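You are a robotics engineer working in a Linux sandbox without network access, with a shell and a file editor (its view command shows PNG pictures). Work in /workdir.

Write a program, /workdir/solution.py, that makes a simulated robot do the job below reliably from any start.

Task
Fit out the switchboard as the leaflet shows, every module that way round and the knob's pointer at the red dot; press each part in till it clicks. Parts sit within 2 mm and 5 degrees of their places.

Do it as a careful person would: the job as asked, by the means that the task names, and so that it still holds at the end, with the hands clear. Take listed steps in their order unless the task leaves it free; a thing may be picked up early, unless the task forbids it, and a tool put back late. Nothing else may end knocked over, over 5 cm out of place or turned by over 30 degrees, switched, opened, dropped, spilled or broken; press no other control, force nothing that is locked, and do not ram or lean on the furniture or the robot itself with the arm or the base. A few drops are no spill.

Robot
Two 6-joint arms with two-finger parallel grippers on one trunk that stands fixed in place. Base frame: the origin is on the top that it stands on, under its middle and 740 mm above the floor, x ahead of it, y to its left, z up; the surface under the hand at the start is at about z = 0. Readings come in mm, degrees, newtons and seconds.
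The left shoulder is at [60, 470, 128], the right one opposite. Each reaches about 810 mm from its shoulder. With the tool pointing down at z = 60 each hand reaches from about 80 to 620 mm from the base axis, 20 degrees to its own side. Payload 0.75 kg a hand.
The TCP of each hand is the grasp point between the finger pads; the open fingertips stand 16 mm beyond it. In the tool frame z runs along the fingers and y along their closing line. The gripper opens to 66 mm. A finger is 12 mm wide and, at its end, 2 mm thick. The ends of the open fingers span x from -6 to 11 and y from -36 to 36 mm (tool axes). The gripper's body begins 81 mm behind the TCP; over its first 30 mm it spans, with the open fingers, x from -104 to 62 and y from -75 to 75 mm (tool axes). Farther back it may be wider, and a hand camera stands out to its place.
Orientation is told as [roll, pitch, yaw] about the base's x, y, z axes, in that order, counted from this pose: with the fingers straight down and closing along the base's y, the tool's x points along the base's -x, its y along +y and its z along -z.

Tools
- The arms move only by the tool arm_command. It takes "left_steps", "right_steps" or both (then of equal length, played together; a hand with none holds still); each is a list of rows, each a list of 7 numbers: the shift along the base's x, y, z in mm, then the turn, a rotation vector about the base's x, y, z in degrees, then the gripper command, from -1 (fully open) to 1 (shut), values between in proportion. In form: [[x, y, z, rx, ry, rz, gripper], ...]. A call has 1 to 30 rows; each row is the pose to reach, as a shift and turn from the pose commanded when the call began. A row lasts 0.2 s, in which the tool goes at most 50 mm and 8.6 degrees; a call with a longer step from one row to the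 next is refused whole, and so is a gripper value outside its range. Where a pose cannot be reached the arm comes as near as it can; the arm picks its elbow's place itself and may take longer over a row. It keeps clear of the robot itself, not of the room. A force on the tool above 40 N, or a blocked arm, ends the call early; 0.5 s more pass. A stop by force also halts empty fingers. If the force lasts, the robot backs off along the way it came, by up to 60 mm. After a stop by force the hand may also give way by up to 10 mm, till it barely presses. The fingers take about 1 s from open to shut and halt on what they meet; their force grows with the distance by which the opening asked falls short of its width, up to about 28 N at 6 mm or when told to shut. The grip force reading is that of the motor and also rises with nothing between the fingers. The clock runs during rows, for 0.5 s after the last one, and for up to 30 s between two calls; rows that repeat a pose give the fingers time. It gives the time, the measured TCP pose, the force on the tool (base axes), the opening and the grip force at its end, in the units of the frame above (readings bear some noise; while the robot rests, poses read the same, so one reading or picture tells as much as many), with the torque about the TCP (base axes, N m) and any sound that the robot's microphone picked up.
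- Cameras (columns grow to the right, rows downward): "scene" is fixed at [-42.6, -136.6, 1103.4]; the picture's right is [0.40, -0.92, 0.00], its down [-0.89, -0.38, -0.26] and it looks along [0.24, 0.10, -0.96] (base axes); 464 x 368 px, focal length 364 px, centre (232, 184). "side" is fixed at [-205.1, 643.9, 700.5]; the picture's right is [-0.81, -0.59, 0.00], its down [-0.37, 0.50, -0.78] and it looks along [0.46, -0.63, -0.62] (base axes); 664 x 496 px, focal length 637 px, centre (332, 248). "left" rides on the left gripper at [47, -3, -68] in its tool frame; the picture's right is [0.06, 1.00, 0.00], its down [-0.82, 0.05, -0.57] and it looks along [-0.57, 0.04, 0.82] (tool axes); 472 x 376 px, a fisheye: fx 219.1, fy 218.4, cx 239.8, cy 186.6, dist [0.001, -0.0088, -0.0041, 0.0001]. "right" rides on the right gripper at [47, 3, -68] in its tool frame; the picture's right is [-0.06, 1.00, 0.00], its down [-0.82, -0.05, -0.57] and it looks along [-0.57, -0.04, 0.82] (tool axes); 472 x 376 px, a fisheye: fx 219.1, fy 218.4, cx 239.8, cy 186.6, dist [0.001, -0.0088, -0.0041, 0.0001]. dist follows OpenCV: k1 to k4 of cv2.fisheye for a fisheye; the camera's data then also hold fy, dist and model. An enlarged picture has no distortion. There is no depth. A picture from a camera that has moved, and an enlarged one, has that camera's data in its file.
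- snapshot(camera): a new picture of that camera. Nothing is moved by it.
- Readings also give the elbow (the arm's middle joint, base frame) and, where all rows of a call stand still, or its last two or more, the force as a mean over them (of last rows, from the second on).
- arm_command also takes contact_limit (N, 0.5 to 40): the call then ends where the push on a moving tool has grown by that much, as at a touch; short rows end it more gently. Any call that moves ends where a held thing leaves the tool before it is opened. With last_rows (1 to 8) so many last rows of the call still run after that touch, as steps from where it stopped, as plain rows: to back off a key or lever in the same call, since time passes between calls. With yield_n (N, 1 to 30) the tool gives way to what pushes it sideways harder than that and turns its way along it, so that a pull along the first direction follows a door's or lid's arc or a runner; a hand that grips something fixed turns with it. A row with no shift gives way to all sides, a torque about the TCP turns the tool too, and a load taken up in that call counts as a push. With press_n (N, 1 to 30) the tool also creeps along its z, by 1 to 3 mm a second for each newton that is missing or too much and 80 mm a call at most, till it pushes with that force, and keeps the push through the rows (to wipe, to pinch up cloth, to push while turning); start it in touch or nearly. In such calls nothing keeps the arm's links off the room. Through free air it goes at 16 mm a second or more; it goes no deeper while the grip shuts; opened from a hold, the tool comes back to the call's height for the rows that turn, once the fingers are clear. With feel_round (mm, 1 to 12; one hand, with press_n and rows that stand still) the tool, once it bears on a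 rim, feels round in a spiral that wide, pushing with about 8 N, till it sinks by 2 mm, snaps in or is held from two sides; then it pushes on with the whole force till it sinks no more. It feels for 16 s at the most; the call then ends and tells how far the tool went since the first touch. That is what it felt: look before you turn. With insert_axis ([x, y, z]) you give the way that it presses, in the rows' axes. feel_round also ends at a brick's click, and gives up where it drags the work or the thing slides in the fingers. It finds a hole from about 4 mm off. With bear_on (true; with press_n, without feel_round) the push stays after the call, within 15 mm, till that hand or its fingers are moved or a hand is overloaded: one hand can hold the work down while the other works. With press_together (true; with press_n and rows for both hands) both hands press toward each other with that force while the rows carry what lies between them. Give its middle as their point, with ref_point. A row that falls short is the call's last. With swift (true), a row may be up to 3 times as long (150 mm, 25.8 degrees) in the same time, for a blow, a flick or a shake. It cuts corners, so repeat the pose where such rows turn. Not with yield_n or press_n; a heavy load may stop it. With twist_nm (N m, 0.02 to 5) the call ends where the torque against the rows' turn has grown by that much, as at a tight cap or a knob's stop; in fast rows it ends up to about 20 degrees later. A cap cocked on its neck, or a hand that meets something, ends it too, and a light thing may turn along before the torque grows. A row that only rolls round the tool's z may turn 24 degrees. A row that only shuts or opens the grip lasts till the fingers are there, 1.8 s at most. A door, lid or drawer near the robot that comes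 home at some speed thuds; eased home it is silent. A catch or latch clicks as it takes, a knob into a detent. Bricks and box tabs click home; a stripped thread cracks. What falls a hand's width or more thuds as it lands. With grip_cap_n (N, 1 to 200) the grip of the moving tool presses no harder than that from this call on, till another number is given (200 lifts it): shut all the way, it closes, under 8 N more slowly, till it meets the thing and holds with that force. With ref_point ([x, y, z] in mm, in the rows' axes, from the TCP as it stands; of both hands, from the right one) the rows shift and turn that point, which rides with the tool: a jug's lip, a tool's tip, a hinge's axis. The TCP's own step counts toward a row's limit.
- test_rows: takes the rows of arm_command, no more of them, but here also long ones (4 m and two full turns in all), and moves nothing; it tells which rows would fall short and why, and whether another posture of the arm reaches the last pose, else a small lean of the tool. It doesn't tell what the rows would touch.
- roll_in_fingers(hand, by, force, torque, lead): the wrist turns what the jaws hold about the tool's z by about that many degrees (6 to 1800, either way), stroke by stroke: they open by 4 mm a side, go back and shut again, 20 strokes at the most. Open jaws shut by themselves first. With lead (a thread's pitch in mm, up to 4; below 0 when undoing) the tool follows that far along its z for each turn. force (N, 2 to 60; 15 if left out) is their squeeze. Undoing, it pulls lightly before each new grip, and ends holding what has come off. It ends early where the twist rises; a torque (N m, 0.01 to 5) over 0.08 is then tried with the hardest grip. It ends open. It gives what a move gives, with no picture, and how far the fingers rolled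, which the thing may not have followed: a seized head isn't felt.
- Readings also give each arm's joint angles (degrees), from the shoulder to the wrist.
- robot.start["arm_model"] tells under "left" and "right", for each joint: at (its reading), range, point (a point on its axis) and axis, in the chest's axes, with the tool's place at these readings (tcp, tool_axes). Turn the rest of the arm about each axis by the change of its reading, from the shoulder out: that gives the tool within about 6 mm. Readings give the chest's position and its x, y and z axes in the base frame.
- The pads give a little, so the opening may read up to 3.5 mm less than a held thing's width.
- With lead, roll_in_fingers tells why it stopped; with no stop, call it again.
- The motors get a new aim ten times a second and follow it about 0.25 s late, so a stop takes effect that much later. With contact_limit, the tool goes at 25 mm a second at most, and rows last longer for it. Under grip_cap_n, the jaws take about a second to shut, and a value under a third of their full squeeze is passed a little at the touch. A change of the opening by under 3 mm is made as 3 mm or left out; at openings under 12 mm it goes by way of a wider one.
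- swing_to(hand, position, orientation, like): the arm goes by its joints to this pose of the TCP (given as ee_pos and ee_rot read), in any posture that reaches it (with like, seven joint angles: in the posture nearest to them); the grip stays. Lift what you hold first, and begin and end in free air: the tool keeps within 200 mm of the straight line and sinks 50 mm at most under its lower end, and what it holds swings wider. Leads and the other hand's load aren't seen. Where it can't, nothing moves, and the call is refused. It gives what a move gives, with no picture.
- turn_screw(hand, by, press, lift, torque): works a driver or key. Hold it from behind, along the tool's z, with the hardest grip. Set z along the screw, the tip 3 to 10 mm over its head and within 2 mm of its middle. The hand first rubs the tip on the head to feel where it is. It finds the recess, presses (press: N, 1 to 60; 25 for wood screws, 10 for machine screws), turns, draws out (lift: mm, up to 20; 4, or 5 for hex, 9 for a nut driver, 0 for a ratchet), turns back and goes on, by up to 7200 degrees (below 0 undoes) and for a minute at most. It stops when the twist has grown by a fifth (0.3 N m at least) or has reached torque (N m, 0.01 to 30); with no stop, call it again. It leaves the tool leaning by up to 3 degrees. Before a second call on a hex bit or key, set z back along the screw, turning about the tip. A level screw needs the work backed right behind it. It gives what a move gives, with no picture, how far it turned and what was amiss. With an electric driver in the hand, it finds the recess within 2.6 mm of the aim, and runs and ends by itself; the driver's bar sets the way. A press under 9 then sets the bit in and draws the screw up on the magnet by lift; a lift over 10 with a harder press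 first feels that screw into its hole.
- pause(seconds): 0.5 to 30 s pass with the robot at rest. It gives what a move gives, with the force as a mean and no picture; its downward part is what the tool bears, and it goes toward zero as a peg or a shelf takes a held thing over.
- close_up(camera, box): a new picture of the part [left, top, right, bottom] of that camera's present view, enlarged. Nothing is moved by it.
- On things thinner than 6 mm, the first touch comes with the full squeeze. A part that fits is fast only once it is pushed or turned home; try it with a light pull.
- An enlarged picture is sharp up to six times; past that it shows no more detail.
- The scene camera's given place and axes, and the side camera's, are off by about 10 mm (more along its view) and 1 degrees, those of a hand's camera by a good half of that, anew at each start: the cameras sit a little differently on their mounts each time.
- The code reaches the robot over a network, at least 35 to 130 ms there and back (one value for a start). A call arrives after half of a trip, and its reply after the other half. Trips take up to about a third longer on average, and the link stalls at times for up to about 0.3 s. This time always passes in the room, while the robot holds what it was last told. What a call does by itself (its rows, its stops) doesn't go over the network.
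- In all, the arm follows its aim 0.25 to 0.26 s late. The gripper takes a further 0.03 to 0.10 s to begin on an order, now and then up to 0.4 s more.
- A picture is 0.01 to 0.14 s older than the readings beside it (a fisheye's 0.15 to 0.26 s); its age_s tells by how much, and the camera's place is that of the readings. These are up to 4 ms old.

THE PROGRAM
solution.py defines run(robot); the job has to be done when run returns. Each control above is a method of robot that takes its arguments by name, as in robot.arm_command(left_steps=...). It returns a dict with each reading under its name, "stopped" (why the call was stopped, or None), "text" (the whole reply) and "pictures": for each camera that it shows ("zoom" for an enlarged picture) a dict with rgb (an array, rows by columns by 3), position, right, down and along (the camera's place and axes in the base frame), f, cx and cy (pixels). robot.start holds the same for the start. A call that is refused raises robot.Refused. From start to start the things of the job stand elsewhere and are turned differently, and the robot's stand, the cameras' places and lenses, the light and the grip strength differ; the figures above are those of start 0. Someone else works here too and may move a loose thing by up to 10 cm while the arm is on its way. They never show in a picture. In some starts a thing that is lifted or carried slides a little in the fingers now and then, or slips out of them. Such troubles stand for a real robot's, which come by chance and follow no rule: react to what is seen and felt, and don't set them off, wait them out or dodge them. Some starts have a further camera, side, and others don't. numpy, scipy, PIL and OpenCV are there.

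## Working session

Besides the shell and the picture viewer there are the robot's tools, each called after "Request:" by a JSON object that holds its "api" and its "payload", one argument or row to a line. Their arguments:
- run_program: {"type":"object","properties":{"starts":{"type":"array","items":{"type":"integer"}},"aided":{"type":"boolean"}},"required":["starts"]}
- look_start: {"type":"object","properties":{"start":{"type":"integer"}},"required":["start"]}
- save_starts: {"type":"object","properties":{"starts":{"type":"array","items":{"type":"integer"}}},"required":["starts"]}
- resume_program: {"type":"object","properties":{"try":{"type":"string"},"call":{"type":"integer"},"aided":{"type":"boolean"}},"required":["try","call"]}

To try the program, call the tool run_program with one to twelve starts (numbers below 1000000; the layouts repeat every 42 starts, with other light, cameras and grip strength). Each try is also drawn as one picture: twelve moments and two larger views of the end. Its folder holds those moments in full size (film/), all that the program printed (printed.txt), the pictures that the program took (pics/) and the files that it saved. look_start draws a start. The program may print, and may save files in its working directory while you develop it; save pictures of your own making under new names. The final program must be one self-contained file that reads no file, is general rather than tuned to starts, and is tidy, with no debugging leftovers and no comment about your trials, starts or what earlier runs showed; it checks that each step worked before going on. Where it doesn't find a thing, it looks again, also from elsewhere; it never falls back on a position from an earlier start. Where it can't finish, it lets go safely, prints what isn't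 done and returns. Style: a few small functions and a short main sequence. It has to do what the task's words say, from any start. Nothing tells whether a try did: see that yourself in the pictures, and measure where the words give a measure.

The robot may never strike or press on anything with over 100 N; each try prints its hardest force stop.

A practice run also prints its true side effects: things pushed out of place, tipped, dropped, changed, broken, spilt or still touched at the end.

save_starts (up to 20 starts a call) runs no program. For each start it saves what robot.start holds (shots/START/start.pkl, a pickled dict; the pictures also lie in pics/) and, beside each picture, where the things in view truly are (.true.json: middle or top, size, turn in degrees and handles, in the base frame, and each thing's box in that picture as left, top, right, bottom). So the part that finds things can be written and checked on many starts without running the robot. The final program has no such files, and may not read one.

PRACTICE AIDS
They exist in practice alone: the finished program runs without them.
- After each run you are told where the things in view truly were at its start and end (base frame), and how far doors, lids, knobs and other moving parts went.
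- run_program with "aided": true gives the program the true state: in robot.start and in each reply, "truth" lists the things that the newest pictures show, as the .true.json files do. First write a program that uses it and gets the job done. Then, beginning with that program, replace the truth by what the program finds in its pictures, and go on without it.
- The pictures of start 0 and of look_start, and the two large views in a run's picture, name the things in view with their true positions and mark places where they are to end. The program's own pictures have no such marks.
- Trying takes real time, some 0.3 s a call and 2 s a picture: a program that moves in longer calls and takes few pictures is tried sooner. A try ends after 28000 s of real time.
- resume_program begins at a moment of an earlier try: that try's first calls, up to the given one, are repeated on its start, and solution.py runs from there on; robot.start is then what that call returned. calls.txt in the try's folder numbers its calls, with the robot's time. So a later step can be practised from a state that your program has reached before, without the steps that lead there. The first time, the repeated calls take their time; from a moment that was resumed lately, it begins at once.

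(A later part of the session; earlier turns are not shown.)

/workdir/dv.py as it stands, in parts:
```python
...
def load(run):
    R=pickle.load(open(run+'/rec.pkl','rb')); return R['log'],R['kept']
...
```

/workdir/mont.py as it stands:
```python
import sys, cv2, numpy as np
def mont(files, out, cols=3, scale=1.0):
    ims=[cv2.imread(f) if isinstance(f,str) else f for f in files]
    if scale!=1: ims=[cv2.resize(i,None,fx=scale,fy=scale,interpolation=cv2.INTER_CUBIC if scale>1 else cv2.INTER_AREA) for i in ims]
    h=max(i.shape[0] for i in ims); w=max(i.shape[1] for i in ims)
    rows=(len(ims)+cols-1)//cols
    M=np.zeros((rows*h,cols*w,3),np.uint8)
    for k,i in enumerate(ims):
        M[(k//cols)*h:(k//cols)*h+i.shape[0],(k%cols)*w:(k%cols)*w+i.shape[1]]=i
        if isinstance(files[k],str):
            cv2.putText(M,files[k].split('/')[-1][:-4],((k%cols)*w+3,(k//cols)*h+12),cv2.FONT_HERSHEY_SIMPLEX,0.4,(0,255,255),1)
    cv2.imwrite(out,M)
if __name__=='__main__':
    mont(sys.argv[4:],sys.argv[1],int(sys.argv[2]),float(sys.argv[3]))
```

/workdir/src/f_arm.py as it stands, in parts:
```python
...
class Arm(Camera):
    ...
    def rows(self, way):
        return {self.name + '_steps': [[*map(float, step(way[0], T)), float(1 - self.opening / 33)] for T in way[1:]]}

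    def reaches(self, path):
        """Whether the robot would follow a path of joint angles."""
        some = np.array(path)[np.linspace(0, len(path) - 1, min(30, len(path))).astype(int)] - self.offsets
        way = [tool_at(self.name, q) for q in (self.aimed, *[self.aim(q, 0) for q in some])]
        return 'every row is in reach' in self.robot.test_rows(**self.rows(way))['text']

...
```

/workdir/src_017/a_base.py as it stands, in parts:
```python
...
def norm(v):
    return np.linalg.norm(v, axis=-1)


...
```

```bash
cd /workdir; cat src/i_job.py src/j_handle.py
```

```text
# ---------------------------------------------------------------- what is known of the table

def bays(row, *middles):
    return [pose((x * PITCH, row * ROW, -BODY)) for x in middles]


# The leaflet's steps: each kind of part with its places in the box's frame.
STEPS = [('light', bays(1, -3.5, -2.5, -1.5, 0.5, 1.5)), ('regulator', bays(1, 3)), ('bell', bays(1, -0.5)),
         ('socket', bays(-1, 0, 3)), ('power', bays(-1, -1.5, 1.5)), ('fuse', bays(-1, -3)),
         ('knob', [raised(bays(1, 3)[0], FACE)]), ('frame', [pose(ROW * Y), pose(-ROW * Y)])]
ON_TABLE, ANY_WAY = (8, 8, 4, 2, 2, 8), (6, 6, 6, 8, 8, 8)


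class Part:
    """A loose part; it is `sure` once a hand's camera has had a close look at it."""

    def __init__(self, kind, T, sure=False):
        self.kind, self.T, self.sure, self.tries = kind, T, sure, 0

    @property
    def shape(self):
        return SHAPES[self.kind]

    @property
    def middle(self):
        return carry(self.T, self.shape.middle)


class Job:
    def __init__(self, robot):
        self.robot, self.arms, self.scene = robot, [Arm(robot, side) for side in SIDES], Camera(robot, 'scene')
        self.todo = [(kind, place) for kind, places in STEPS for place in places]
        self.box, self.board, self.leaflet = None, SHAPES['box'], None  # the board is the box with what is fitted
        self.parts, self.last = [], None  # the loose parts, and the one that was put down last
        self.bare, self.empty = np.zeros(GRID.shape[:2], np.uint8), []  # free cells; spots that proved to hold no part
        self.goal, self.failed = SAME, []  # the tool pose now aimed at, and those at which something went wrong
        self.dice = np.random.default_rng(0)

    def things(self, without=None):
        """The shapes and poses of the box and the loose parts."""
        loose = [(p.shape, p.T) for p in self.parts if p is not without]
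        return loose if self.box is None else [(self.board, self.box)] + loose

    def in_view(self, without=None):
        """The shapes and poses of all known things that a picture may show."""
        hands = [finger for arm in self.arms for finger in arm.fingers()]
        held = [(arm.part.shape, arm.T @ arm.hold) for arm in self.arms if arm.part not in (None, without)]
        return self.things(without) + hands + held + ([] if self.leaflet is None else [(SHAPES['leaflet'], self.leaflet)])

    def ground(self, margin, without=None):
        tall = [(FEET, SAME)] + ([] if self.leaflet is None else [(STAND, self.leaflet)])
        return cv2.dilate(relief(tall + self.things(without)), disc(margin))

    def spare(self, kind):
        """How many more parts of a kind are known than are needed."""
        known = self.parts + [arm.part for arm in self.arms if arm.part]
        return sum(p.kind == kind for p in known) - sum(k == kind for k, _ in self.todo)

    def forget(self, part):
        self.parts.remove(part)
        self.empty.append(part.middle)


def levelled(box):
    return pose(np.r_[box[:2, 3], DECK], heading(box[:3, 0]) * Z)


def sight_box(job):
    """The box's pose as the scene camera shows it."""
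    view = job.scene.look()
    guesses = [(job.board, T) for _, T in lying(['box'], (290, -30, 0), 1, range(0, 360, 8))]
    _, box = max(sweep(view, guesses, [], 260, 6), key=lambda found: found[0])
    close = job.scene.zoom(carry(box, job.board.corners), 25)
    box, share = max((lock([close], job.board, T, [], (15, 15, 20, 1, 1, 6), 0.85, 6) for _, T in twins('box', box)),
                     key=lambda found: found[1])
    note('box', box[:3, 3], heading(box[:3, 0]), share)  #dev
    if share < 0.5:
        raise Miss('the box is not seen')
    return box


def refind_box(job):
    box = levelled(sight_box(job))
    if (apart(box, job.box) > [4, 2]).any():
        job.box = box


def find_box(job):
    """Find the box and the leaflet with the scene camera."""
    box = sight_box(job)
    job.box = levelled(box)
    job.scene.mend = pose(job.box[:3, 3] - box[:3, 3]) @ job.scene.mend
    view = job.scene.look()
    score, _, T = ranked(view, [('leaflet', pose((540, 0, 0), a * Z)) for a in range(-24, 25, 4)], job.things(), 180, 8)[0]
    if score > 20000:
        T, _ = fit([view], SHAPES['leaflet'], T, job.things(), (15, 15, 3, 1, 1, 4), (8, 5, 3))
        job.leaflet = pose(T[:3, 3] * [1, 1, 0], heading(T[:3, 0]) * Z)
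        keep(what='leaflet', T=T, cam=job.scene.zoom(carry(T, SHAPES['leaflet'].corners), 5).T)  #dev


def errors_from(arms, sights, box):
    """The joints' offsets, the cameras' mounts and the box's place that explain the sights of the box."""
    def placed(x):
        return stepped(box, np.r_[x[:2], 0, 0, 0, x[2]])

    def residuals(x):
        errors = dict(zip(arms, x[3:].reshape(-1, 12)))
        priors = [x[:3] / [15, 15, 1.5]] + [e / [1.5, 1, 1, 3, 3, 3, 4, 4, 4, 0.6, 0.6, 0.6] for e in errors.values()]
        seen = [tool_at(arm.name, readings + errors[arm][:6]) @ pose(errors[arm][6:9], errors[arm][9:]) @ sight
                for arm, readings, sight in sights]
        return np.concatenate(priors + [step(placed(x), T) / [0.5, 0.5, 0.5, 0.15, 0.15, 0.15] for T in seen])

    x = solve(residuals, np.zeros(3 + 12 * len(arms)), 3)
    for arm, e in zip(arms, x[3:].reshape(-1, 12)):
        arm.adjust(e[:6], pose(e[6:9], e[9:]))
    return placed(x), np.abs(residuals(x)).max()


def calibrate(job):
    """Look at the box from several sides to learn where each hand truly is."""
    first, sights = job.box, []
    for arm in sorted(job.arms, key=lambda arm: norm(shoulder(arm.name) - first[:3, 3])):
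        for T in (T for _ in range(3) for T in lookouts(job, arm, job.box[:3, 3], 6)):
            count = sum(sight[0] is arm for sight in sights)
            if count >= 6:
                break
            travel(job, arm, T)
            view = arm.look()
            _, box = sweep(view, [(job.board, job.box)], arm.fingers(), 20 if count else 90, 4)[0]
            box, share = lock([view], job.board, box, arm.fingers(), (20, 20, 20, 8, 8, 8), 0.9)
            note('  sight', arm.name, round(float(share), 2), step(job.box, box))  #dev
            if share > 0.82:
                sights.append((arm, arm.readings, inv(arm.T @ arm.mount) @ box))
                job.box, worst = errors_from(job.arms, sights, first)
                note('    worst', worst)  #dev
        park(job)
    shift = job.box @ inv(first)
    job.scene.mend = shift @ job.scene.mend
    job.leaflet = None if job.leaflet is None else shift @ job.leaflet
    note('calibrated', job.box[:3, 3], heading(job.box[:3, 0]), *[np.r_[a.offsets, step(SAME, a.mount)] for a in job.arms])  #dev


def identify(job, arm, part):
    """The kind, pose and share that the hand's newest picture gives for what lies at a part's place."""
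    others = job.in_view(part)
    if part.kind == 'frame':
        return 'frame', *lock([arm.wide], part.shape, part.T, others, ANY_WAY, 0.85)
    view = arm.zoom(carry(part.T, part.shape.corners), 14)
    floor = relief([(job.board, job.box)])[cells(part.middle)]
    sigma = ANY_WAY if floor else ON_TABLE
    found = recognise(view, [(part.kind, part.T)], others, 14, sigma)
    if found[2] < 0.72:
        note('  poor', found[0], found[2])  #dev
        anyhow = recognise(view, lying(SMALL, np.r_[part.middle[:2], floor], 6), others, 14, sigma)
        found = anyhow if anyhow[2] > found[2] + 0.05 else found
    return found


def add_lumps(job, camera, centre, radius, least=0.25):
    """Strike off the parts that a camera's newest picture shows to be gone, and add new ones that lie in a circle."""
    view, close = camera.wide, camera is not job.scene
    green = green_cells(view)
    job.bare = green | job.bare * close
    job.parts = [p for p in job.parts if green[cells(carry(p.T, p.shape.rims[:, :3]))].mean() < 0.7]
    taken = (norm(GRID - centre[:2]) > radius) | (norm(GRID) < 45)
    for spot in lumps(view, job.in_view(), taken, least):
        zoom = camera.zoom(spot + 28 * np.array([X, -X, Y, -Y, Z]), 22)
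        kind, T, share = recognise(zoom, lying(SMALL, spot, 6 if close or job.failed else 3), job.in_view(), 22, ON_TABLE)
        part = Part(kind, settled(kind, T, view.T[:3, 3] - spot), close)
        doubted = close or any(norm(part.middle - other) < 25 for other in job.empty)
        note('  lump', camera.name, spot[:2], kind, part.middle.round(), round(lean(T[:3, 2])), round(heading(T[:3, 1])), round(float(share), 2))  #dev
        if share > (0.68 if doubted else 0.4) and all(norm(p.middle - part.middle) > 20 for p in job.parts):
            job.parts.append(part)


def survey(job):
    """Bring the list of loose parts up to date with what the scene camera shows."""
    view = job.scene.look()
    for side in (300, -300):
        guesses = lying(['frame'], (330, side, 6), 1, range(0, 180, 5))
        score, kind, T = ranked(view, guesses, job.in_view(), 400, 3)[0]
        if score > 400:
            zoom = job.scene.zoom(carry(T, SHAPES[kind].corners), 15)
            T, share = lock([zoom], SHAPES[kind], T, job.in_view(), (8, 8, 3, 3, 3, 4), 0.7, 4)
            note('  frame', round(score), T[:3, 3], round(float(share), 2))  #dev
            job.parts += [Part(kind, T)] * int(share > 0.35)
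    add_lumps(job, job.scene, np.zeros(3), 1000)


def survey_box(job, kind):
    """Add a part of the kind if one lies loose on the box."""
    zoom = job.scene.zoom(carry(job.box, job.board.corners), 30)
    _, T, share = recognise(zoom, lying([kind], job.box[:3, 3] + 4 * Z, 6), job.in_view(), 130, ANY_WAY)
    part = Part(kind, T)
    note('  on box', kind, part.middle.round(), round(lean(T[:3, 2])), round(float(share), 2))  #dev
    if share > 0.4 and all(norm(part.middle - spot) > 25 for spot in job.empty + [p.middle for p in job.parts]):
        job.parts.append(part)


def look_round(job, arm, spot, radius, without=None, least=0.25):
    """Check the parts about a spot in the hand's newest picture."""
    for part in job.parts:
        near = norm((part.middle - spot)[:2]) < radius + part.shape.radius
        if near and part is not without and arm.wide.shows(arm.wide.pixels(part.middle), 25):
            if not part.sure or fit([arm.wide], part.shape, part.T, job.in_view(part), ON_TABLE, (6, 4, 3))[1] < 0.6:
                kind, T, share = identify(job, arm, part)
                note('  beside', part.kind, kind, round(float(share), 2), step(part.T, T))  #dev
                if share > 0.68:
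                    part.kind, part.T, part.sure = kind, settled(kind, T), True
    add_lumps(job, arm, spot, radius + 50, least)


def search(job, kind):
    """Look for a part of a kind: by the scene camera, then by the hands where that can't see or may be wrong."""
    park(job)
    survey(job)
    unknown = (job.bare == 0) & (job.ground(15) == 0) & (np.abs(GRID - [235, 0]) < [325, 560]).all(-1)
    doubts = [p for p in job.parts if not p.sure]
    spots = [p.middle for p in doubts if job.spare(p.kind) > 0]
    for _ in range(12):
        spots.append(np.r_[GRID.reshape(-1, 2)[cv2.GaussianBlur(np.float32(unknown), (0, 0), 40 / CELL).argmax()], 0])
        unknown[norm(GRID - spots[-1][:2]) < 110] = False
    for spot in spots + [p.middle for p in doubts]:
        if any(p.kind == kind for p in job.parts):
            return
        note('  search', kind, spot.round())  #dev
        arm = visit(job, spot)
        if arm:
            look_round(job, arm, spot, 120, least=0.12)
    if not any(p.kind == kind for p in job.parts):
        job.parts, job.empty = [], []
        raise Miss('not found')


# ---------------------------------------------------------------- handling a part

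def inspect(job, arm, part):
    """Make sure of a part and its neighbours in the hand's newest picture."""
    kind, T, share = identify(job, arm, part)
    note('  inspect', kind, round(float(share), 2), step(part.T, T))  #dev
    keep(what='inspect', kind=kind, T=T, share=share, cam=arm.wide.T, tool=arm.T, gap=arm.gap, side=arm.name)  #dev
    if share < 0.55:
        job.forget(part)
        raise Miss('it is not where it was')
    part.kind, part.T, part.sure, wanted = kind, T, True, part.kind
    look_round(job, arm, part.middle, 60, part)
    if kind != wanted or part not in job.parts:
        raise Miss('it is another part')


def approach(job, part, place):
    """Hover over a part so that it can be taken; gives the first move of its route."""
    looker = None
    for _ in range(8):
        try:
            arm, grasp, width, stop = route(job, part, job.box @ place)
        except Miss:
            looker = None if looker else visit(job, part.middle)
            if not looker:
                raise
        else:
            T, arm.opening = part.T @ grasp, opening_for(width)
            if arm is looker and (apart(arm.T, raised(T, HOVER)) < [25, 12]).all():
                if arm.reaches(arm.straight(T)):
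                    return arm, grasp, width, stop
                note('   refused grasp')  #dev
                job.failed.append(T)
                continue
            park(job, arm)
            travel(job, arm, raised(T, HOVER))
            arm.look()
            looker = arm
        inspect(job, looker, part)
    raise Miss('no way to take it')


def take(job, part, place):
    """Pick a part up; gives the arm and, if it can't go straight to its place, where to stand it."""
    part.tries += 1
    arm, grasp, width, stop = approach(job, part, place)
    T = job.goal = part.T @ grasp
    top = carry(part.T, part.shape.corners)[:, 2].max() - carry(T, 16 * Z)[2]
    arm.line(raised(T, min(HOVER - 8, top + 10)))
    arm.line(raised(T, min(HOVER - 14, top + 4)))
    if not arm.line(T, contact_limit=18):
        raise Miss('the hand met something on the way down')
    note('  down', step(T, arm.T))  #dev
    if 1.6 < apart(arm.T, T)[0] < 6:
        arm.line(T)
        note('  down', step(T, arm.T))  #dev
    if apart(arm.T, T)[0] > 3:
        raise Miss('the hand does not get down to it')
    arm.grip(0)
    note('  gap', arm.gap, width)  #dev
    if abs(arm.gap + 1 - width) > 3.5:
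        arm.grip(opening_for(width))
        raise Miss('it is not gripped well')
    arm.part, arm.hold, arm.width, part.tries = part, inv(arm.T) @ part.T, arm.gap, 0
    job.parts.remove(part)
    job.bare |= np.uint8(norm(GRID - part.T[:2, 3]) < 45 * (part.kind != 'frame'))
    arm.line(raised(arm.T, HOVER))
    return arm, stop


def check_hold(job, arm):
    """See how the part sits in the fingers; False if that can't be made out."""
    shape, spread = arm.part.shape, (3, 3, 3, 1, 1, 5) if arm.part.kind == 'knob' else (3, 3, 3, 5, 5, 5)
    if arm.gap < arm.width - 8:
        raise Miss('it has slipped out')
    view, was, others = arm.look(), arm.T @ arm.hold, job.in_view(arm.part)
    if arm.part.kind != 'frame':
        view = arm.zoom(carry(was, shape.corners), 8)
    T, share = lock([view], shape, was, others, spread, 0.75, 5, (14, 8, 5, 3, 3))
    if share < 0.6:
        note('  poor hold', share)  #dev
        slid, better = lock([view], shape, was, others, (10, 10, 10, 25, 25, 25), 0.75, 25)
        T, share = (slid, better) if better > share + 0.05 else (T, share)
    note('  hold', round(float(share), 2), step(arm.hold, inv(arm.T) @ T))  #dev
    keep(what='hold', kind=arm.part.kind, T=T, share=share, cam=arm.wide.T, tool=arm.T, gap=arm.gap, side=arm.name)  #dev
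    if share < 0.4:
        return False
    arm.hold, arm.part.T = inv(arm.T) @ T, T
    if (apart(was, T) > [10, 12]).any():
        raise Miss('it has slid in the fingers')
    return True


def check_box(job, arm):
    """Find the box in the hand's newest picture."""
    others = arm.fingers() + [(p.shape, p.T) for p in job.parts + [arm.part] if p]
    box, share = lock([arm.wide], job.board, job.box, others, (3, 3, 3, 1, 1, 1), 0.8, 5, (8, 5, 3, 3))
    note('  box', round(float(share), 2), step(job.box, box))  #dev
    keep(what='box', T=box, share=share, cam=arm.wide.T, tool=arm.T, gap=arm.gap, side=arm.name)  #dev
    if share < 0.55:
        raise Miss('the box is not where it was')
    job.box = levelled(box)
    return box


def let_go(job, arm):
    arm.part.T = arm.T @ arm.hold
    job.parts.append(arm.part)
    job.last, arm.part = arm.part, None
    arm.grip(opening_for(arm.width + 1))


def put_down(job, arm, T):
    """Stand the part on the table."""
    travel(job, arm, raised(T @ inv(arm.hold), HOVER))
    check_hold(job, arm)
    tool = T @ inv(arm.hold)
    look_round(job, arm, T[:3, 3], 50)
    if job.ground(6)[cells(carry(T, arm.part.shape.rims[:, :3]))].any() or not arm.reaches(arm.straight(tool)):
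        raise Miss('the spot will not do')
    arm.line(raised(tool, HOVER - 8))
    if not arm.line(raised(tool, 4), contact_limit=20):
        raise Miss('the spot is taken')
    arm.line(raised(tool, -2))
    note('  put', step(tool, arm.T), arm.reply[arm.name + '_force'])  #dev
    let_go(job, arm)
    job.last.T = T
    arm.line(raised(arm.T, HOVER))


def line_up(job, arm, place, entry):
    """Bring the part by sight to just over its place; gives the pose of that place."""
    foot = arm.part.shape.corners * [1, 1, 0]
    for k, gap in enumerate((16, 10, 6, 4, 2.5, *(12, 7, 4, 2.5) * 3)):
        if not check_hold(job, arm):
            raise Miss('it is not seen in the hand')
        goal = check_box(job, arm) @ place
        off = carry(inv(goal) @ arm.part.T, foot) - foot
        aside, askew = norm(off[:, :2]).max(), abs(step(goal, arm.part.T)[5])
        note('  off', step(SAME, inv(goal) @ arm.part.T), aside.round(2))  #dev
        if off[:, 2].max() < entry + 8 and aside < 0.6 + 0.12 * max(k, 3) and askew < 2:
            return goal
        height = gap if gap >= 12 else min(gap, off[:, 2].min() - entry - 1)
        arm.line(raised(goal @ inv(arm.hold), entry + height))
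    raise Miss('it is not lined up')


def insert(job, arm, place):
    """Lower the part into its place until it is guided there; gives the pose of that place."""
    entry = dict(knob=11.4, frame=9.5).get(arm.part.kind, BODY)
    travel(job, arm, raised(job.box @ place @ inv(arm.hold), HOVER))
    for _ in range(3):
        goal = line_up(job, arm, place, entry)
        tool = goal @ inv(arm.hold)
        height = arm.T[2, 3] - tool[2, 3]
        for push in (0, 2, 2):
            arm.line(raised(tool, max(min(height, entry) - 7, entry - 15, 0)), push=push)
            note('  in', step(SAME, inv(goal) @ arm.T @ arm.hold), arm.reply[arm.name + '_force'], arm.snaps)  #dev
            before, height = height, arm.T[2, 3] - tool[2, 3]
            if height < max(entry - 9, 2.5) or height > before - 1.5:
                break
        if height < entry - 5:
            return goal
        arm.line(raised(tool, entry + 22))
    raise Miss('it does not go in')


def press(arm, kind, spot, snaps, most):
    """Press on a part with the fingertips, harder and harder, until it snaps."""
    opening, top = dict(regulator=(20, FACE), knob=(0, 17), frame=(51.5, 8)).get(kind, (0, FACE + 1))
    slant = np.degrees(np.arcsin(np.clip((inv(spot) @ arm.T)[0, 2], -1, 1)))
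    facing = min((spot @ turned(Y, -slant) @ turned(Z, a) @ DOWN for a in (0, 180)), key=lambda T: apart(T, arm.T)[1])
    tool = (arm.T if kind == 'knob' else facing).copy()
    tool[:3, 3] = carry(spot, top * Z) - 16 * tool[:3, 2]
    arm.line(raised(arm.T, max(1, tool[2, 3] + 26 - arm.T[2, 3])))
    arm.grip(opening)
    for height in (18, 12):
        arm.line(raised(tool, height))
    for push in range(4, 62, 4):
        free = arm.line(raised(tool, max(-1, arm.T[2, 3] - tool[2, 3] - 4)), push=push)
        note('  press', push, step(tool, arm.T)[:3], arm.reply[arm.name + '_force'], arm.snaps - snaps)  #dev
        if arm.snaps > snaps or arm.load > most or not free or arm.T[2, 3] < tool[2, 3] - 4:
            break
    arm.line(raised(tool, 30))


def misplaced(job, arm, part, place):
    """How far the hand's camera sees a part from its place, in mm and degrees."""
    arm.grip(66)
    view, shape = arm.look(), part.shape
    box = check_box(job, arm)
    goal, others = box @ place, arm.fingers() + [(job.board, box)]
    if part.kind != 'frame':
        view = arm.zoom(carry(goal, shape.corners), 8)
    part.T, share = lock([view], shape, goal, others, (2, 2, 5, 4, 4, 4), 0.75, 6, (14, 8, 5, 3, 3))
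    note('  seated', round(float(share), 2), step(SAME, inv(goal) @ part.T))  #dev
    keep(what='seated', kind=part.kind, T=part.T, goal=goal, share=share, cam=arm.wide.T, tool=arm.T, gap=arm.gap, side=arm.name)  #dev
    return apart(goal, part.T) if share > 0.4 else np.full(2, np.inf)


def press_home(job, arm, place):
    """Put the held part in and press on its middle, then on its ends, until it snaps; True if it is seen seated."""
    part, snaps = arm.part, arm.snaps
    goal = insert(job, arm, place)
    let_go(job, arm)
    aside = dict(frame=70 * X, knob=0 * X, regulator=0 * X).get(part.kind, 12 * Y)
    for shift, most in ((0, 34), (1, 34), (-1, 34), (0, 45)):
        press(arm, part.kind, goal @ pose(shift * aside), snaps, most)
        try:
            off = misplaced(job, arm, part, place)
        except Miss:
            off = np.full(2, np.inf)
        if arm.snaps > snaps:
            break
        if (off > 12).any():
            raise Miss('it is not in its place')
        goal = job.box @ place
    note('FITTED', part.kind, arm.snaps - snaps, arm.reply['time'])  #dev
    job.parts.remove(part)
    job.board = Shape(*job.board.pieces, *[p.moved(place) for p in part.shape.pieces])
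    if arm.snaps == snaps or (off > [3, 5]).any():
        print('Not sure that it is home:', part.kind)


# ---------------------------------------------------------------- the job

def choose(job, kind):
    """The part of a kind to take next: any on the box, else the least tried, the last put down, the leftmost."""
    for part in [p for p in job.parts if p.tries > 1 and not p.sure]:
        job.forget(part)
    if not any(p.kind == kind for p in job.parts):
        search(job, kind)
    return min((p for p in job.parts if p.kind == kind),
               key=lambda p: (p.middle[2] < 32, p.tries // 2, p is not job.last, -p.middle[1]))


def advance(job, kind, place):
    """Make one move toward having a part of the kind at its place; True once it is there."""
    arm = next((arm for arm in job.arms if arm.part), None)
    if arm:
        stop = route(job, arm.part, job.box @ place, arm, regrip=not check_hold(job, arm))[3]
    else:
        arm, stop = take(job, choose(job, kind), place)
    if stop is None:
        press_home(job, arm, place)
    else:
        put_down(job, arm, stop)
    return stop is None


def get_clear(job):
    """Lift the hands out of the work and park them."""
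    for arm in job.arms:
        if arm.part:
            arm.grip(0)
        if arm.part and arm.gap < arm.width - 8:
            arm.part = None
            arm.grip(66)
        if arm.T[2, 3] < 120:
            arm.lift(40)
    park(job)


def look_anew(job):
    get_clear(job)
    refind_box(job)
    survey(job)
    survey_box(job, job.todo[0][0])


def set_up(job):
    get_clear(job)
    find_box(job)
    calibrate(job)
    survey(job)
    return True


def finish(job):
    """Stand down what a hand still holds, and park."""
    get_clear(job)
    for arm in job.arms:
        if arm.part:
            put_down(job, arm, route(job, arm.part, job.box @ job.todo[0][1], arm, True)[3])
    park(job)
    return True


def persist(job, move, mend=None):
    """Make the move until it tells that it is through, mending things after each miss; False if it never does."""
    job.failed, missed = [], False
    for _ in range(25):
        try:
            if missed and mend:
                mend(job)
            missed = False
            if move(job):
                return True
        except (Miss, job.robot.Refused) as miss:
            note('MISS', miss)  #dev
            job.failed.append(job.goal)
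            missed = True
    return False


def run(robot):
    job = Job(robot)
    if persist(job, set_up):
        order = [kind for kind, _ in STEPS]
        job.todo.sort(key=lambda item: (order.index(item[0]), -(job.box @ item[1])[1, 3]))
        while job.todo and persist(job, lambda job: advance(job, *job.todo[0]), look_anew):
            job.todo.pop(0)
    persist(job, finish)
    if job.todo:
        print('Not done:', ', '.join(kind for kind, _ in job.todo))
```

```bash
cd /workdir; cat a32.py; cat ctx.sh; cat miss.py; python3 miss.py 018; cat resume.py; cat exp7.py; cat replay.py
```

```text
from dv import *
import re
for a in sys.argv[1:]:
    run,c=a.split(':'); L,K=load('runs/'+run); lo,hi=map(int,c.split('-')); print('==',a)
    for j in range(lo,hi+1):
        n,k,r=L[j]
        if n in('snapshot','close_up'): continue
        side='left' if 'left_steps' in k else 'right'; rows=np.array(k[side+'_steps'])
        t=r['text']; m=re.search(r'(would fall short|out of reach|stopped|every row).*',t)
        print(j,n[:4],side[0],len(rows),rows[-1,:3].round(1),*( (np.round(r[side+'_ee_pos']),np.round(r[side+'_force'])) if n=='arm_command' else ()),re.sub(r'(\d+, ){3,}','..',m[0])[:150] if m else '')
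#!/bin/bash
# ctx.sh run start from to
awk -v a=$3 -v b=$4 '$1>=a && $1<=b' runs/$1_start$2/notes.txt | cut -c1-${5:-135} | sed 's/  */ /g'
import sys,glob,re,collections
for f in sorted(glob.glob(f'runs/{sys.argv[1]}_*/notes.txt')):
    out=[]; cur='set'; todo=0
    for l in open(f):
        m=re.match(r'\s*(\d+) (MISS|FITTED)(.*)',l)
        if m and m[2]=='MISS': out.append((todo,m[3].strip()[:34],int(m[1])))
        elif m: todo+=1
        elif 'Traceback' in l: out.append((todo,'TRACEBACK',0))
    c=collections.OrderedDict()
    for t,w,n in out: c.setdefault((t,w),[]).append(n)
    print(f.split('/')[1][9:],'; '.join(f'#{t} {w} @{n[0]}'+(f' x{len(n)}' if len(n)>1 else '') for (t,w),n in c.items()))
42 #10 stopped on the way @679; #10 it has slid in the fingers @702; #13 no way to bring it @868 x25
43 #1 the hand does not get down to it @255; #13 no way to bring it @1100 x25
44 #2 it is not where it was @263; #4 stopped on the way @411; #14 no way to bring it @1137 x25
45 
46 #13 stopped on the way @911; #14 no way to bring it @971 x25
48 #0 no way to take it @146
49 
50 #3 it is not where it was @415; #7 it is not where it was @623; #9 stopped on the way @761; #13 no way to bring it @986 x25
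51 #2 it is not where it was @265
52 #1 it is not where it was @203; #7 it is not where it was @667; #12 the hand met something on the way  @955 x3; #12 stopped on the way @989; #14 no way to bring it @1120 x25
53 #7 it is not where it was @673; #13 no way to bring it @1030 x25
60 #0 it is not where it was @121; #2 the hand does not get down to it @278 x2; #4 the hand does not get down to it @525; #5 it is not where it was @664; #10 it has slid in the fingers @1042 x2; #13 no way to bring it @1262 x25

# ---- dev only: restore a replayed state
def restore(robot, run, call):
    import pickle
    S=[s for s in pickle.load(open(f'/workdir/runs/{run}/states.pkl','rb')) if s['call']==call][-1]
    first=pickle.load(open(f'/workdir/runs/{run}/rec.pkl','rb'))['log'][0][2]
    now=robot.arm_command(left_steps=[[0,0,0,0,0,0,-1]],right_steps=[[0,0,0,0,0,0,-1]])
    robot.start=first; job=Job(robot)
    job.box,job.leaflet,job.bare,job.todo=S['box'],S['leaflet'],S['bare'],S['todo']; job.scene.mend=S['mend']
    job.parts=[Part(k,T) for k,T in S['parts']]
    if 'FITTED' in S['why']: job.todo.pop(0); job.parts.pop()
    for k,p in [(k,p) for k,ps in STEPS for p in ps]:
        if not any(np.allclose(p,q) for _,q in job.todo): job.board=Shape(*job.board.pieces,*[x.moved(p) for x in SHAPES[k].pieces])
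    for a,s in zip(job.arms,S['arms']):
        a.offsets,a.mount=s['offsets'],s['mount']; a.read(now); a.aimed=a.aim(a.readings,0)
    return job

def run(robot):
    job=restore(robot,'018_start49',1044)
    fr=[p for p in job.parts if p.kind=='frame']; job.parts=[max(fr,key=lambda p:p.T[1,3]),min(fr,key=lambda p:p.T[1,3])]; one,two=job.parts
    def tell(what,arm):
        tr=arm.reply.get('truth') or []
        print(what,arm.name,arm.snaps,[(t['centre'],t['yaw']) for t in tr if 'frame' in t['name'] and t['centre'][2]>30 or 'box' in t['name']])
    BOT,TOP=pose(-ROW*Y),pose(ROW*Y); done=[]
    for name,part,place in (('two top',two,TOP),('one bot',one,BOT)):
        if part in done: continue
        arm,stop=take(job,part,place); tell('lifted',arm)
        while stop is not None: put_down(job,arm,stop); arm,stop=take(job,part,place)
        snaps=arm.snaps; goal=insert(job,arm,place); let_go(job,arm); tell(name+' in',arm)
        press(arm,'frame',goal,snaps,30); tell(name+' pressed',arm); misplaced(job,arm,part,place)
        if arm.snaps>snaps: done.append(part)
        job.parts.remove(part); 
        if part not in done: job.parts.append(part)
        else: job.board = Shape(*job.board.pieces, *[p.moved(place) for p in part.shape.pieces])
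"""replay.py run : run the recorded program against its recorded replies; pickle the job's state at each MISS"""
import sys, pickle, cv2, numpy as np, os, copy
run=sys.argv[1]; L=pickle.load(open(f'runs/{run}/rec.pkl','rb'))['log']
src=open(f'runs/{run}/solution.py' if os.path.exists(f'runs/{run}/solution.py') else 'solution.py').read().split('# ---- dev only')[0]
N={}; exec(src,N); states=[]; J=[None]
class End(Exception): pass
class R:
    start=L[0][2]; i=0
    class Refused(Exception): pass
    def __getattr__(s,name):
        def call(**kw):
            R.i+=1
            if R.i>=len(L) or R.i>int(sys.argv[2]): raise End()
            n,k,r=L[R.i]
            if n!=name: print('diverged at',R.i,n,name); raise End()
            r=dict(r); r['pictures']={c:{**p,'rgb':cv2.imdecode(p['rgb'],1)} for c,p in r['pictures'].items()}; return r
        return call
def snap(why):
    j=J[0]; states.append(dict(call=R.i,why=why,box=j.box,leaflet=j.leaflet,bare=j.bare.copy(),parts=[(p.kind,p.T) for p in j.parts],todo=list(j.todo),mend=j.scene.mend,
      arms=[dict(q=a.q,T=a.T,offsets=a.offsets,mount=a.mount,hold=a.hold,part=a.part and a.part.kind,gap=a.gap) for a in j.arms]))
def note(*a):
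    if a[0] in('MISS','FITTED'): snap(' '.join(map(str,a)))
N['note']=note; N['keep']=lambda **k:None
init=N['Job'].__init__
def init2(s,r): init(s,r); J[0]=s
N['Job'].__init__=init2
try: N['run'](R())
except End: pass
pickle.dump(states,open(f'runs/{run}/states.pkl','wb')); print(run,[(s['call'],s['why'][:14]) for s in states if 'MISS' in s['why']])
```

```bash
cd /workdir; python3 a32.py 018_start60:270-280 018_start60:517-526 018_start43:248-256; ./ctx.sh 018 60 265 282; ./ctx.sh 018 60 512 526;  ./ctx.sh 018 43 245 256
```

```text
== 018_start60:270-280
270 test l 15 [103.6  18.6 -31.1] every row is in reach
271 arm_ l 18 [104.  21. -44.] [440.  28.  73.] [-3.  4.  1.] 
274 test l 2 [  0.6  -1.2 -36.9] every row is in reach
275 arm_ l 4 [ -0.6   1.9 -24.8] [441.  29.  51.] [ 1. -3.  4.] 
276 arm_ l 4 [-1.   0.8 -8.1] [439.  32.  42.] [-2.  4.  2.] 
277 arm_ l 4 [ -0.2  -2.5 -18.1] [439.  28.  25.] [ 0. -2.  4.] 
278 arm_ l 4 [ 3.9  0.9 20.7] [440.  31.  19.] [ 10. -15.  -2.] 
279 arm_ l 1 [ 0.  0. 40.] [442.  32.  51.] [-0.  0. -5.] 
280 test l 22 [-115.   529.9  167.2] every row is in reach
== 018_start60:517-526
517 test l 22 [ 112.4 -532.8 -151.8] every row is in reach
518 arm_ l 25 [ 110.7 -532.2 -164.7] [440.  29.  70.] [ 2. -3.  4.] 
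521 test l 2 [  2.6  -1.1 -33.7] every row is in reach
522 arm_ l 4 [  1.4   2.  -21.7] [441.  31.  47.] [-2.  4.  2.] 
523 arm_ l 4 [-2.6 -2.4 -4.4] [438.  29.  41.] [ 2. -3.  3.] 
524 arm_ l 4 [  3.3   2.3 -17.9] [440.  29.  26.] [ 2. -3.  3.] 
525 arm_ l 4 [-0.2 -3.4 20. ] [439.  32.  19.] [  9. -11.  -2.] 
526 arm_ l 1 [ 0.  0. 40.] [439.  32.  52.] [-0. -0. -6.] 
== 018_start43:248-256
248 test r 7 [163.7  13.6 -29.4] every row is in reach
249 arm_ r 10 [163.3  11.7 -42.9] [473. -30.  72.] [4. 3. 5.] 
252 test r 2 [  2.    1.2 -36.2] every row is in reach
253 arm_ r 4 [  1.4  -2.3 -24.6] [474. -33.  48.] [4. 4. 4.] 
254 arm_ r 4 [-1.5  2.  -6.5] [472. -34.  36.] [-8. -8.  0.] 
255 arm_ r 4 [  1.2   2.9 -13. ] [475. -30.  28.] [3. 2. 5.] 
256 arm_ r 1 [ 0.  0. 40.] [472. -32.  46.] [-7. -7. -3.] 
 265 press 12 [-0.15 0.32 -0.05] [-2.7, 4.2, 13.1] 1
 268 box 0.96 [ 0.4 0.04 0.3 -0.19 0.13 0.06]
 269 seated 0.97 [-0.21 0.65 0.4 0.4 -0.72 0.08]
 269 FITTED light 1 310.90
 269 route light left cost 2.20 13.30 lean 70.00 [361. 138. 8.9]
 273 inspect light 0.92 [-2.3 1.2 -1.27 -0.14 1.17 -0.25]
 273 route light left cost 1.20 13.30 lean 70.00 [361. 138. 8.9]
 277 down [-0.31 -2.15 1.11 -0.09 0.23 0.07]
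 278 down [ 0.74 1.19 -4.58 0.12 0.16 0.01]
 278 MISS the hand does not get down to it
 513 box 0.96 [-0.08 0.25 1.07 0.09 -0.39 0.02]
 514 seated 0.99 [-0.07 0.02 0.18 1.12 0.34 -0.12]
 514 FITTED light 1 609.50
 514 route light left cost 2.10 13.00 lean 70.00 [158. -70.86 8.9 ]
 520 inspect light 0.94 [-0.75 0.88 -0.14 0.36 0.58 -0.32]
 520 route light left cost 1.20 13.00 lean 70.00 [158. -70.86 8.9 ]
 524 down [ 0.55 -0.66 1.87 0.1 0.13 0.21]
 525 down [-0.92 1.58 -4.62 0.42 -0.02 -0.02]
 525 MISS the hand does not get down to it
 246 box 0.99 [-0.06 0.29 1.18 -0.17 -0.07 -0.01]
 247 seated 0.96 [-0.13 -0.26 -0.31 -0.05 -0.2 0.57]
 247 FITTED light 1 275.80
 247 route light right cost 2.10 11.80 lean 98.00 [ 415. -121.14 8.9 ]
 251 inspect light 0.95 [ 2.14 -0.58 0.6 -0.3 -0.34 0.1 ]
 251 route light right cost 1.60 11.80 lean 98.00 [ 415. -121.14 8.9 ]
 255 down [ 1.32 2.38 5.56 0.4 -0.48 0.08]
 255 MISS the hand does not get down to it
```

```bash
cd /workdir; cat > a33.py <<'E'
from dv import *
import re,glob,collections
C=collections.Counter(); ex={}
for d in sorted(glob.glob('runs/%s_*'%sys.argv[1])):
    L,K=load(d)
    for j,(n,k,r) in enumerate(L):
        if n=='test_rows' and 'every row is in reach' not in r['text']:
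            side='left' if 'left_steps' in k else 'right'; rows=np.array(k[side+'_steps'])
            ang=np.linalg.norm(rows[:,3:6],axis=1).max()
            why=re.sub(r'[\d.\-]+','N',re.sub(r'(\d+, )+\d+','N',r['text']))[:230]
            key=(ang>165,why); C[key]+=1; ex[key]=(d[-7:],j)
for k,c in C.most_common(14): print(c,k,ex[k])
E
python3 a33.py 018
```

```text
948 (np.True_, 'right hand would fall short: row N (row N: joint N at its end (N is at the shoulder); short by N mm and N degrees; another posture of the arm reaches the last pose)') ('start60', 1087)
922 (np.True_, 'left hand would fall short: row N (row N: joint N at its end (N is at the shoulder); short by N mm and N degrees; another posture of the arm reaches the last pose)') ('start60', 977)
92 (np.True_, 'right hand would fall short: row N (row N: the arm is stretched; short by N mm and N degrees; another posture of the arm reaches the last pose)') ('start60', 856)
25 (np.True_, 'left hand would fall short: row N (row N: the arm is stretched; short by N mm and N degrees; another posture of the arm reaches the last pose)') ('start60', 553)
10 (np.True_, "right hand would fall short: row N (row N: the arm would meet the robot's body; short by N mm and N degrees; another posture of the arm reaches the last pose)") ('start60', 18)
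6 (np.False_, "right hand would fall short: row N (row N: the arm would meet the robot's body; short by N mm and N degrees; no clear posture reaches the last pose from here; it does with the tool turned by [N, NNN] degrees about the base axes)") ('start42', 677)
3 (np.True_, "left hand would fall short: row N (row N: the arm would meet the robot's body; short by N mm and N degrees; another posture of the arm reaches the last pose)") ('start52', 247)
2 (np.False_, "right hand would fall short: row N (row N: the arm would meet the robot's body; short by N mm and N degrees; no clear posture reaches the last pose from here; it does with the tool turned by [NNN, N] degrees about the base axes)") ('start52', 1003)
```

```bash
cd /workdir; cat > a34.py <<'E'
from dv import *
for a in sys.argv[1:]:
    run,c=a.split(':'); L,K=load('runs/'+run); lo,hi=map(int,c.split('-')); print('==',a)
    for j in range(lo,hi+1):
        n,k,r=L[j]
        if n!='arm_command': continue
        side='left' if 'left_steps' in k else 'right'; rows=np.array(k[side+'_steps'])
        print(j,{a:b for a,b in k.items() if 'steps' not in a}); print(rows.round(2)); print(r[side+'_ee_pos'],r[side+'_ee_rot'],r[side+'_joint angles'],r[side+'_force'],r['stopped'], r['text'][:100])
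E
python3 a34.py 018_start60:276-278 018_start43:253-255
```

```text
== 018_start60:276-278
276 {}
[[-0.5   0.41 -4.07  0.18  0.26  0.02 -0.79]
 [-0.81  0.67 -6.51  0.29  0.42  0.03 -0.79]
 [-0.97  0.8  -7.73  0.35  0.5   0.03 -0.79]
 [-1.02  0.84 -8.14  0.37  0.53  0.03 -0.79]]
[439.1, 31.5, 42.0] [-0.7, -13.9, 8.1] [53.2, 46.4, 0.0, 54.2, -12.4, 72.3, 64.2] [-2.2, 3.8, 1.8] None time: 337.3
left_ee_pos: [439.1, 31.5, 42.0]
left_ee_rot: [-0.7, -13.9, 8.1]
left_force: [-2.2, 3.8,
277 {'contact_limit': 18}
[[ -0.49  -1.74  -8.94   0.14  -0.28  -0.25  -0.79]
 [ -0.29  -2.18 -14.42   0.13  -0.32  -0.25  -0.79]
 [ -0.21  -2.39 -17.16   0.13  -0.34  -0.25  -0.79]
 [ -0.19  -2.46 -18.07   0.13  -0.35  -0.25  -0.79]]
[439.4, 28.0, 24.8] [-0.8, -13.8, 8.2] [53.3, 48.1, 0.0, 54.4, -12.4, 70.5, 64.8] [0.2, -2.0, 3.5] None time: 338.9
left_ee_pos: [439.4, 28.0, 24.8]
left_ee_rot: [-0.8, -13.8, 8.2]
left_force: [0.2, -2.0,
278 {}
[[ 3.67 -0.18 21.35 -1.68 -1.41  0.17 -0.79]
 [ 3.78  0.45 20.98 -1.65 -1.48  0.15 -0.79]
 [ 3.83  0.76 20.79 -1.63 -1.51  0.14 -0.79]
 [ 3.85  0.87 20.72 -1.63 -1.52  0.14 -0.79]]
[440.5, 31.3, 19.1] [-0.6, -13.9, 8.1] [53.1, 48.1, 0.0, 55.7, -12.7, 69.4, 64.9] [10.2, -14.9, -1.6] None time: 340.3
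left_ee_pos: [440.5, 31.3, 19.1]
left_ee_rot: [-0.6, -13.9, 8.1]
left_force: [10.2, -14.
== 018_start43:253-255
253 {}
[[  1.12  -1.36 -12.36  -0.58  -0.12   0.09  -0.79]
 [  1.32  -1.92 -19.73  -0.82  -0.08   0.14  -0.79]
 [  1.4   -2.23 -23.41  -0.93  -0.06   0.16  -0.79]
 [  1.42  -2.34 -24.64  -0.97  -0.05   0.17  -0.79]]
[473.7, -32.7, 48.4] [-4.2, -14.1, 79.1] [45.2, 46.2, 0.0, 53.6, 4.6, 66.2, -34.7] [3.7, 3.8, 3.8] None time: 302.0
left_ee_pos: [333.0, 565.2, 233.5]
left_ee_rot: [0.6, -2.2, 17.7]
left_force: [0.6, -0.1
254 {}
[[-1.61  1.84 -3.26 -0.15  0.02  0.32 -0.79]
 [-1.54  1.94 -5.22 -0.24  0.03  0.38 -0.79]
 [-1.51  2.   -6.21 -0.28  0.04  0.41 -0.79]
 [-1.5   2.01 -6.54 -0.29  0.04  0.42 -0.79]]
[472.1, -34.5, 35.8] [-3.7, -13.0, 79.5] [45.2, 47.3, 0.0, 53.9, 4.6, 66.1, -35.3] [-8.1, -8.1, 0.0] None time: 303.5
left_ee_pos: [333.0, 565.2, 233.5]
left_ee_rot: [0.6, -2.2, 17.7]
left_force: [1.3, 0.7,
255 {'contact_limit': 18}
[[  0.33   1.77  -6.5    0.54  -0.13  -0.14  -0.79]
 [  0.83   2.44 -10.42   0.75  -0.32  -0.2   -0.79]
 [  1.08   2.76 -12.38   0.86  -0.41  -0.23  -0.79]
 [  1.16   2.87 -13.03   0.89  -0.44  -0.24  -0.79]]
[475.0, -29.9, 28.3] [-4.6, -14.3, 79.6] [45.4, 47.7, 0.0, 54.7, 4.6, 63.3, -35.3] [3.4, 2.3, 4.8] None time: 305.0
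left_ee_pos: [333.0, 565.2, 233.6]
left_ee_rot: [0.6, -2.2, 17.7]
left_force: [0.8, 0.5,
```

```bash
cd /workdir; cat > a35.py <<'E'
import sys,glob,re,numpy as np
np.set_printoptions(precision=2,suppress=True,linewidth=200)
first=[];pairs=[]
for f in sorted(glob.glob(f'runs/{sys.argv[1]}_*/notes.txt')):
    prev=None
    for l in open(f):
        m=re.match(r'\s*(\d+)\s+down \[(.*)\]',l)
        if m:
            v=np.array(m[2].split(),float)
            if prev is None: first.append(v[:3]); prev=v
            else: pairs.append((f.split('/')[1][-2:],m[1],prev[:3],v[:3]))
        else: prev=None
first=np.array(first); n=np.linalg.norm(first,axis=1)
print(len(first),'mean',first.mean(0),'sd',first.std(0),'pct',np.percentile(n,[50,75,90,97,100]))
for p in pairs: print(*p, np.linalg.norm(p[2]).round(1), np.linalg.norm(p[3]).round(1))
E
python3 a35.py 018
```

```text
291 mean [0.07 0.01 0.22] sd [0.62 0.67 0.88] pct [0.99 1.34 1.82 2.46 6.19]
42 244 [ 0.11 -0.39  2.33] [-0.3   0.52 -1.16] 2.4 1.3
42 285 [-1.57  1.26 -0.12] [ 0.55 -0.53 -0.93] 2.0 1.2
42 348 [ 1.39 -0.53  1.02] [-1.08  0.59 -0.9 ] 1.8 1.5
42 790 [0.6  0.88 1.53] [-0.8  -0.19 -0.27] 1.9 0.9
43 217 [0.59 0.32 2.73] [ 0.28 -0.55 -0.81] 2.8 1.0
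43 297 [1.34 1.1  3.92] [ 0.65 -0.19 -0.52] 4.3 0.9
43 559 [ 0.91 -0.13  1.32] [-0.38  0.74 -0.75] 1.6 1.1
43 808 [-0.31  0.61  2.68] [ 0.05 -0.25 -0.72] 2.8 0.8
43 1028 [ 0.11 -0.86 -1.35] [ 0.28 -0.97  0.61] 1.6 1.2
43 1065 [-0.14  0.24  1.67] [-0.84  0.43 -1.35] 1.7 1.6
44 224 [ 0.1   1.37 -1.11] [ 0.39 -0.9  -0.52] 1.8 1.1
44 440 [-0.48  1.21 -1.28] [ 0.61 -1.42  0.11] 1.8 1.5
44 602 [-1.23 -1.5  -0.57] [ 0.38  1.35 -0.86] 2.0 1.6
44 998 [-1.24  0.64 -0.93] [ 0.65 -0.22 -0.24] 1.7 0.7
45 217 [2.33 1.1  1.05] [-0.15 -0.1   0.06] 2.8 0.2
45 336 [-0.98  1.1   0.73] [ 0.43 -1.06 -2.26] 1.6 2.5
45 562 [-0.98  1.44  0.12] [0.62 0.03 0.01] 1.7 0.6
45 665 [0.67 0.86 2.03] [0.41 0.77 0.05] 2.3 0.9
45 776 [1.26 0.89 1.7 ] [ 0.17 -0.31 -0.81] 2.3 0.9
45 907 [-0.96  1.49  0.37] [ 1.79 -0.32 -1.53] 1.8 2.4
45 953 [ 1.02 -1.15 -0.58] [-0.76  0.58 -0.35] 1.6 1.0
45 1098 [ 0.26 -1.68 -0.67] [ 0.75  1.51 -0.49] 1.8 1.8
46 211 [ 0.72  1.57 -0.58] [ 0.7  -2.27  0.92] 1.8 2.5
46 520 [-0.49 -1.04 -1.43] [1.28 2.38 0.44] 1.8 2.7
46 907 [ 0.76 -1.36  1.14] [ 0.06 -0.84  0.13] 1.9 0.9
46 931 [ 0.51 -1.27  2.77] [ 0.63 -0.35 -0.92] 3.1 1.2
48 734 [-1.73  0.2  -0.65] [-0.01  0.34 -0.4 ] 1.9 0.5
48 877 [-0.22  0.88  1.69] [-0.35  0.48  0.17] 1.9 0.6
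49 750 [0.77 1.1  2.11] [-1.19 -0.29 -2.31] 2.5 2.6
51 818 [-1.36 -0.95 -0.34] [ 1.48 -0.3  -1.11] 1.7 1.9
52 312 [ 0.63 -1.64 -2.07] [0.69 0.56 0.9 ] 2.7 1.3
52 770 [ 0.11 -0.88  1.4 ] [ 0.09  0.23 -0.78] 1.7 0.8
53 426 [-0.25  0.52 -1.57] [ 0.46 -1.32  2.21] 1.7 2.6
60 225 [ 0.96 -0.28  1.63] [-0.76  0.13 -0.56] 1.9 1.0
60 278 [-0.31 -2.15  1.11] [ 0.74  1.19 -4.58] 2.4 4.8
60 319 [ 0.29 -0.8   5.42] [-0.04  1.13 -2.88] 5.5 3.1
60 441 [0.29 0.51 2.02] [ 0.68  0.2  -1.01] 2.1 1.2
60 464 [ 0.74 -0.55  1.66] [-0.23  0.39 -1.42] 1.9 1.5
60 525 [ 0.55 -0.66  1.87] [-0.92  1.58 -4.62] 2.1 5.0
60 567 [ 0.59 -0.39  1.52] [ 0.01 -0.8   1.62] 1.7 1.8
60 774 [-1.65 -0.95  0.68] [ 1.06  1.01 -1.08] 2.0 1.8
60 795 [-1.26  1.37  0.98] [ 0.83 -1.02 -0.42] 2.1 1.4
60 833 [ 1.56  0.68 -0.21] [-1.47  0.19 -0.93] 1.7 1.7
60 899 [ 0.7  -0.28  1.88] [-1.06  1.09 -1.  ] 2.0 1.8
60 940 [ 1.35 -0.8   0.47] [-0.67  0.51 -0.72] 1.6 1.1
60 1126 [0.64 0.93 1.16] [ 0.49  0.   -0.62] 1.6 0.8
```

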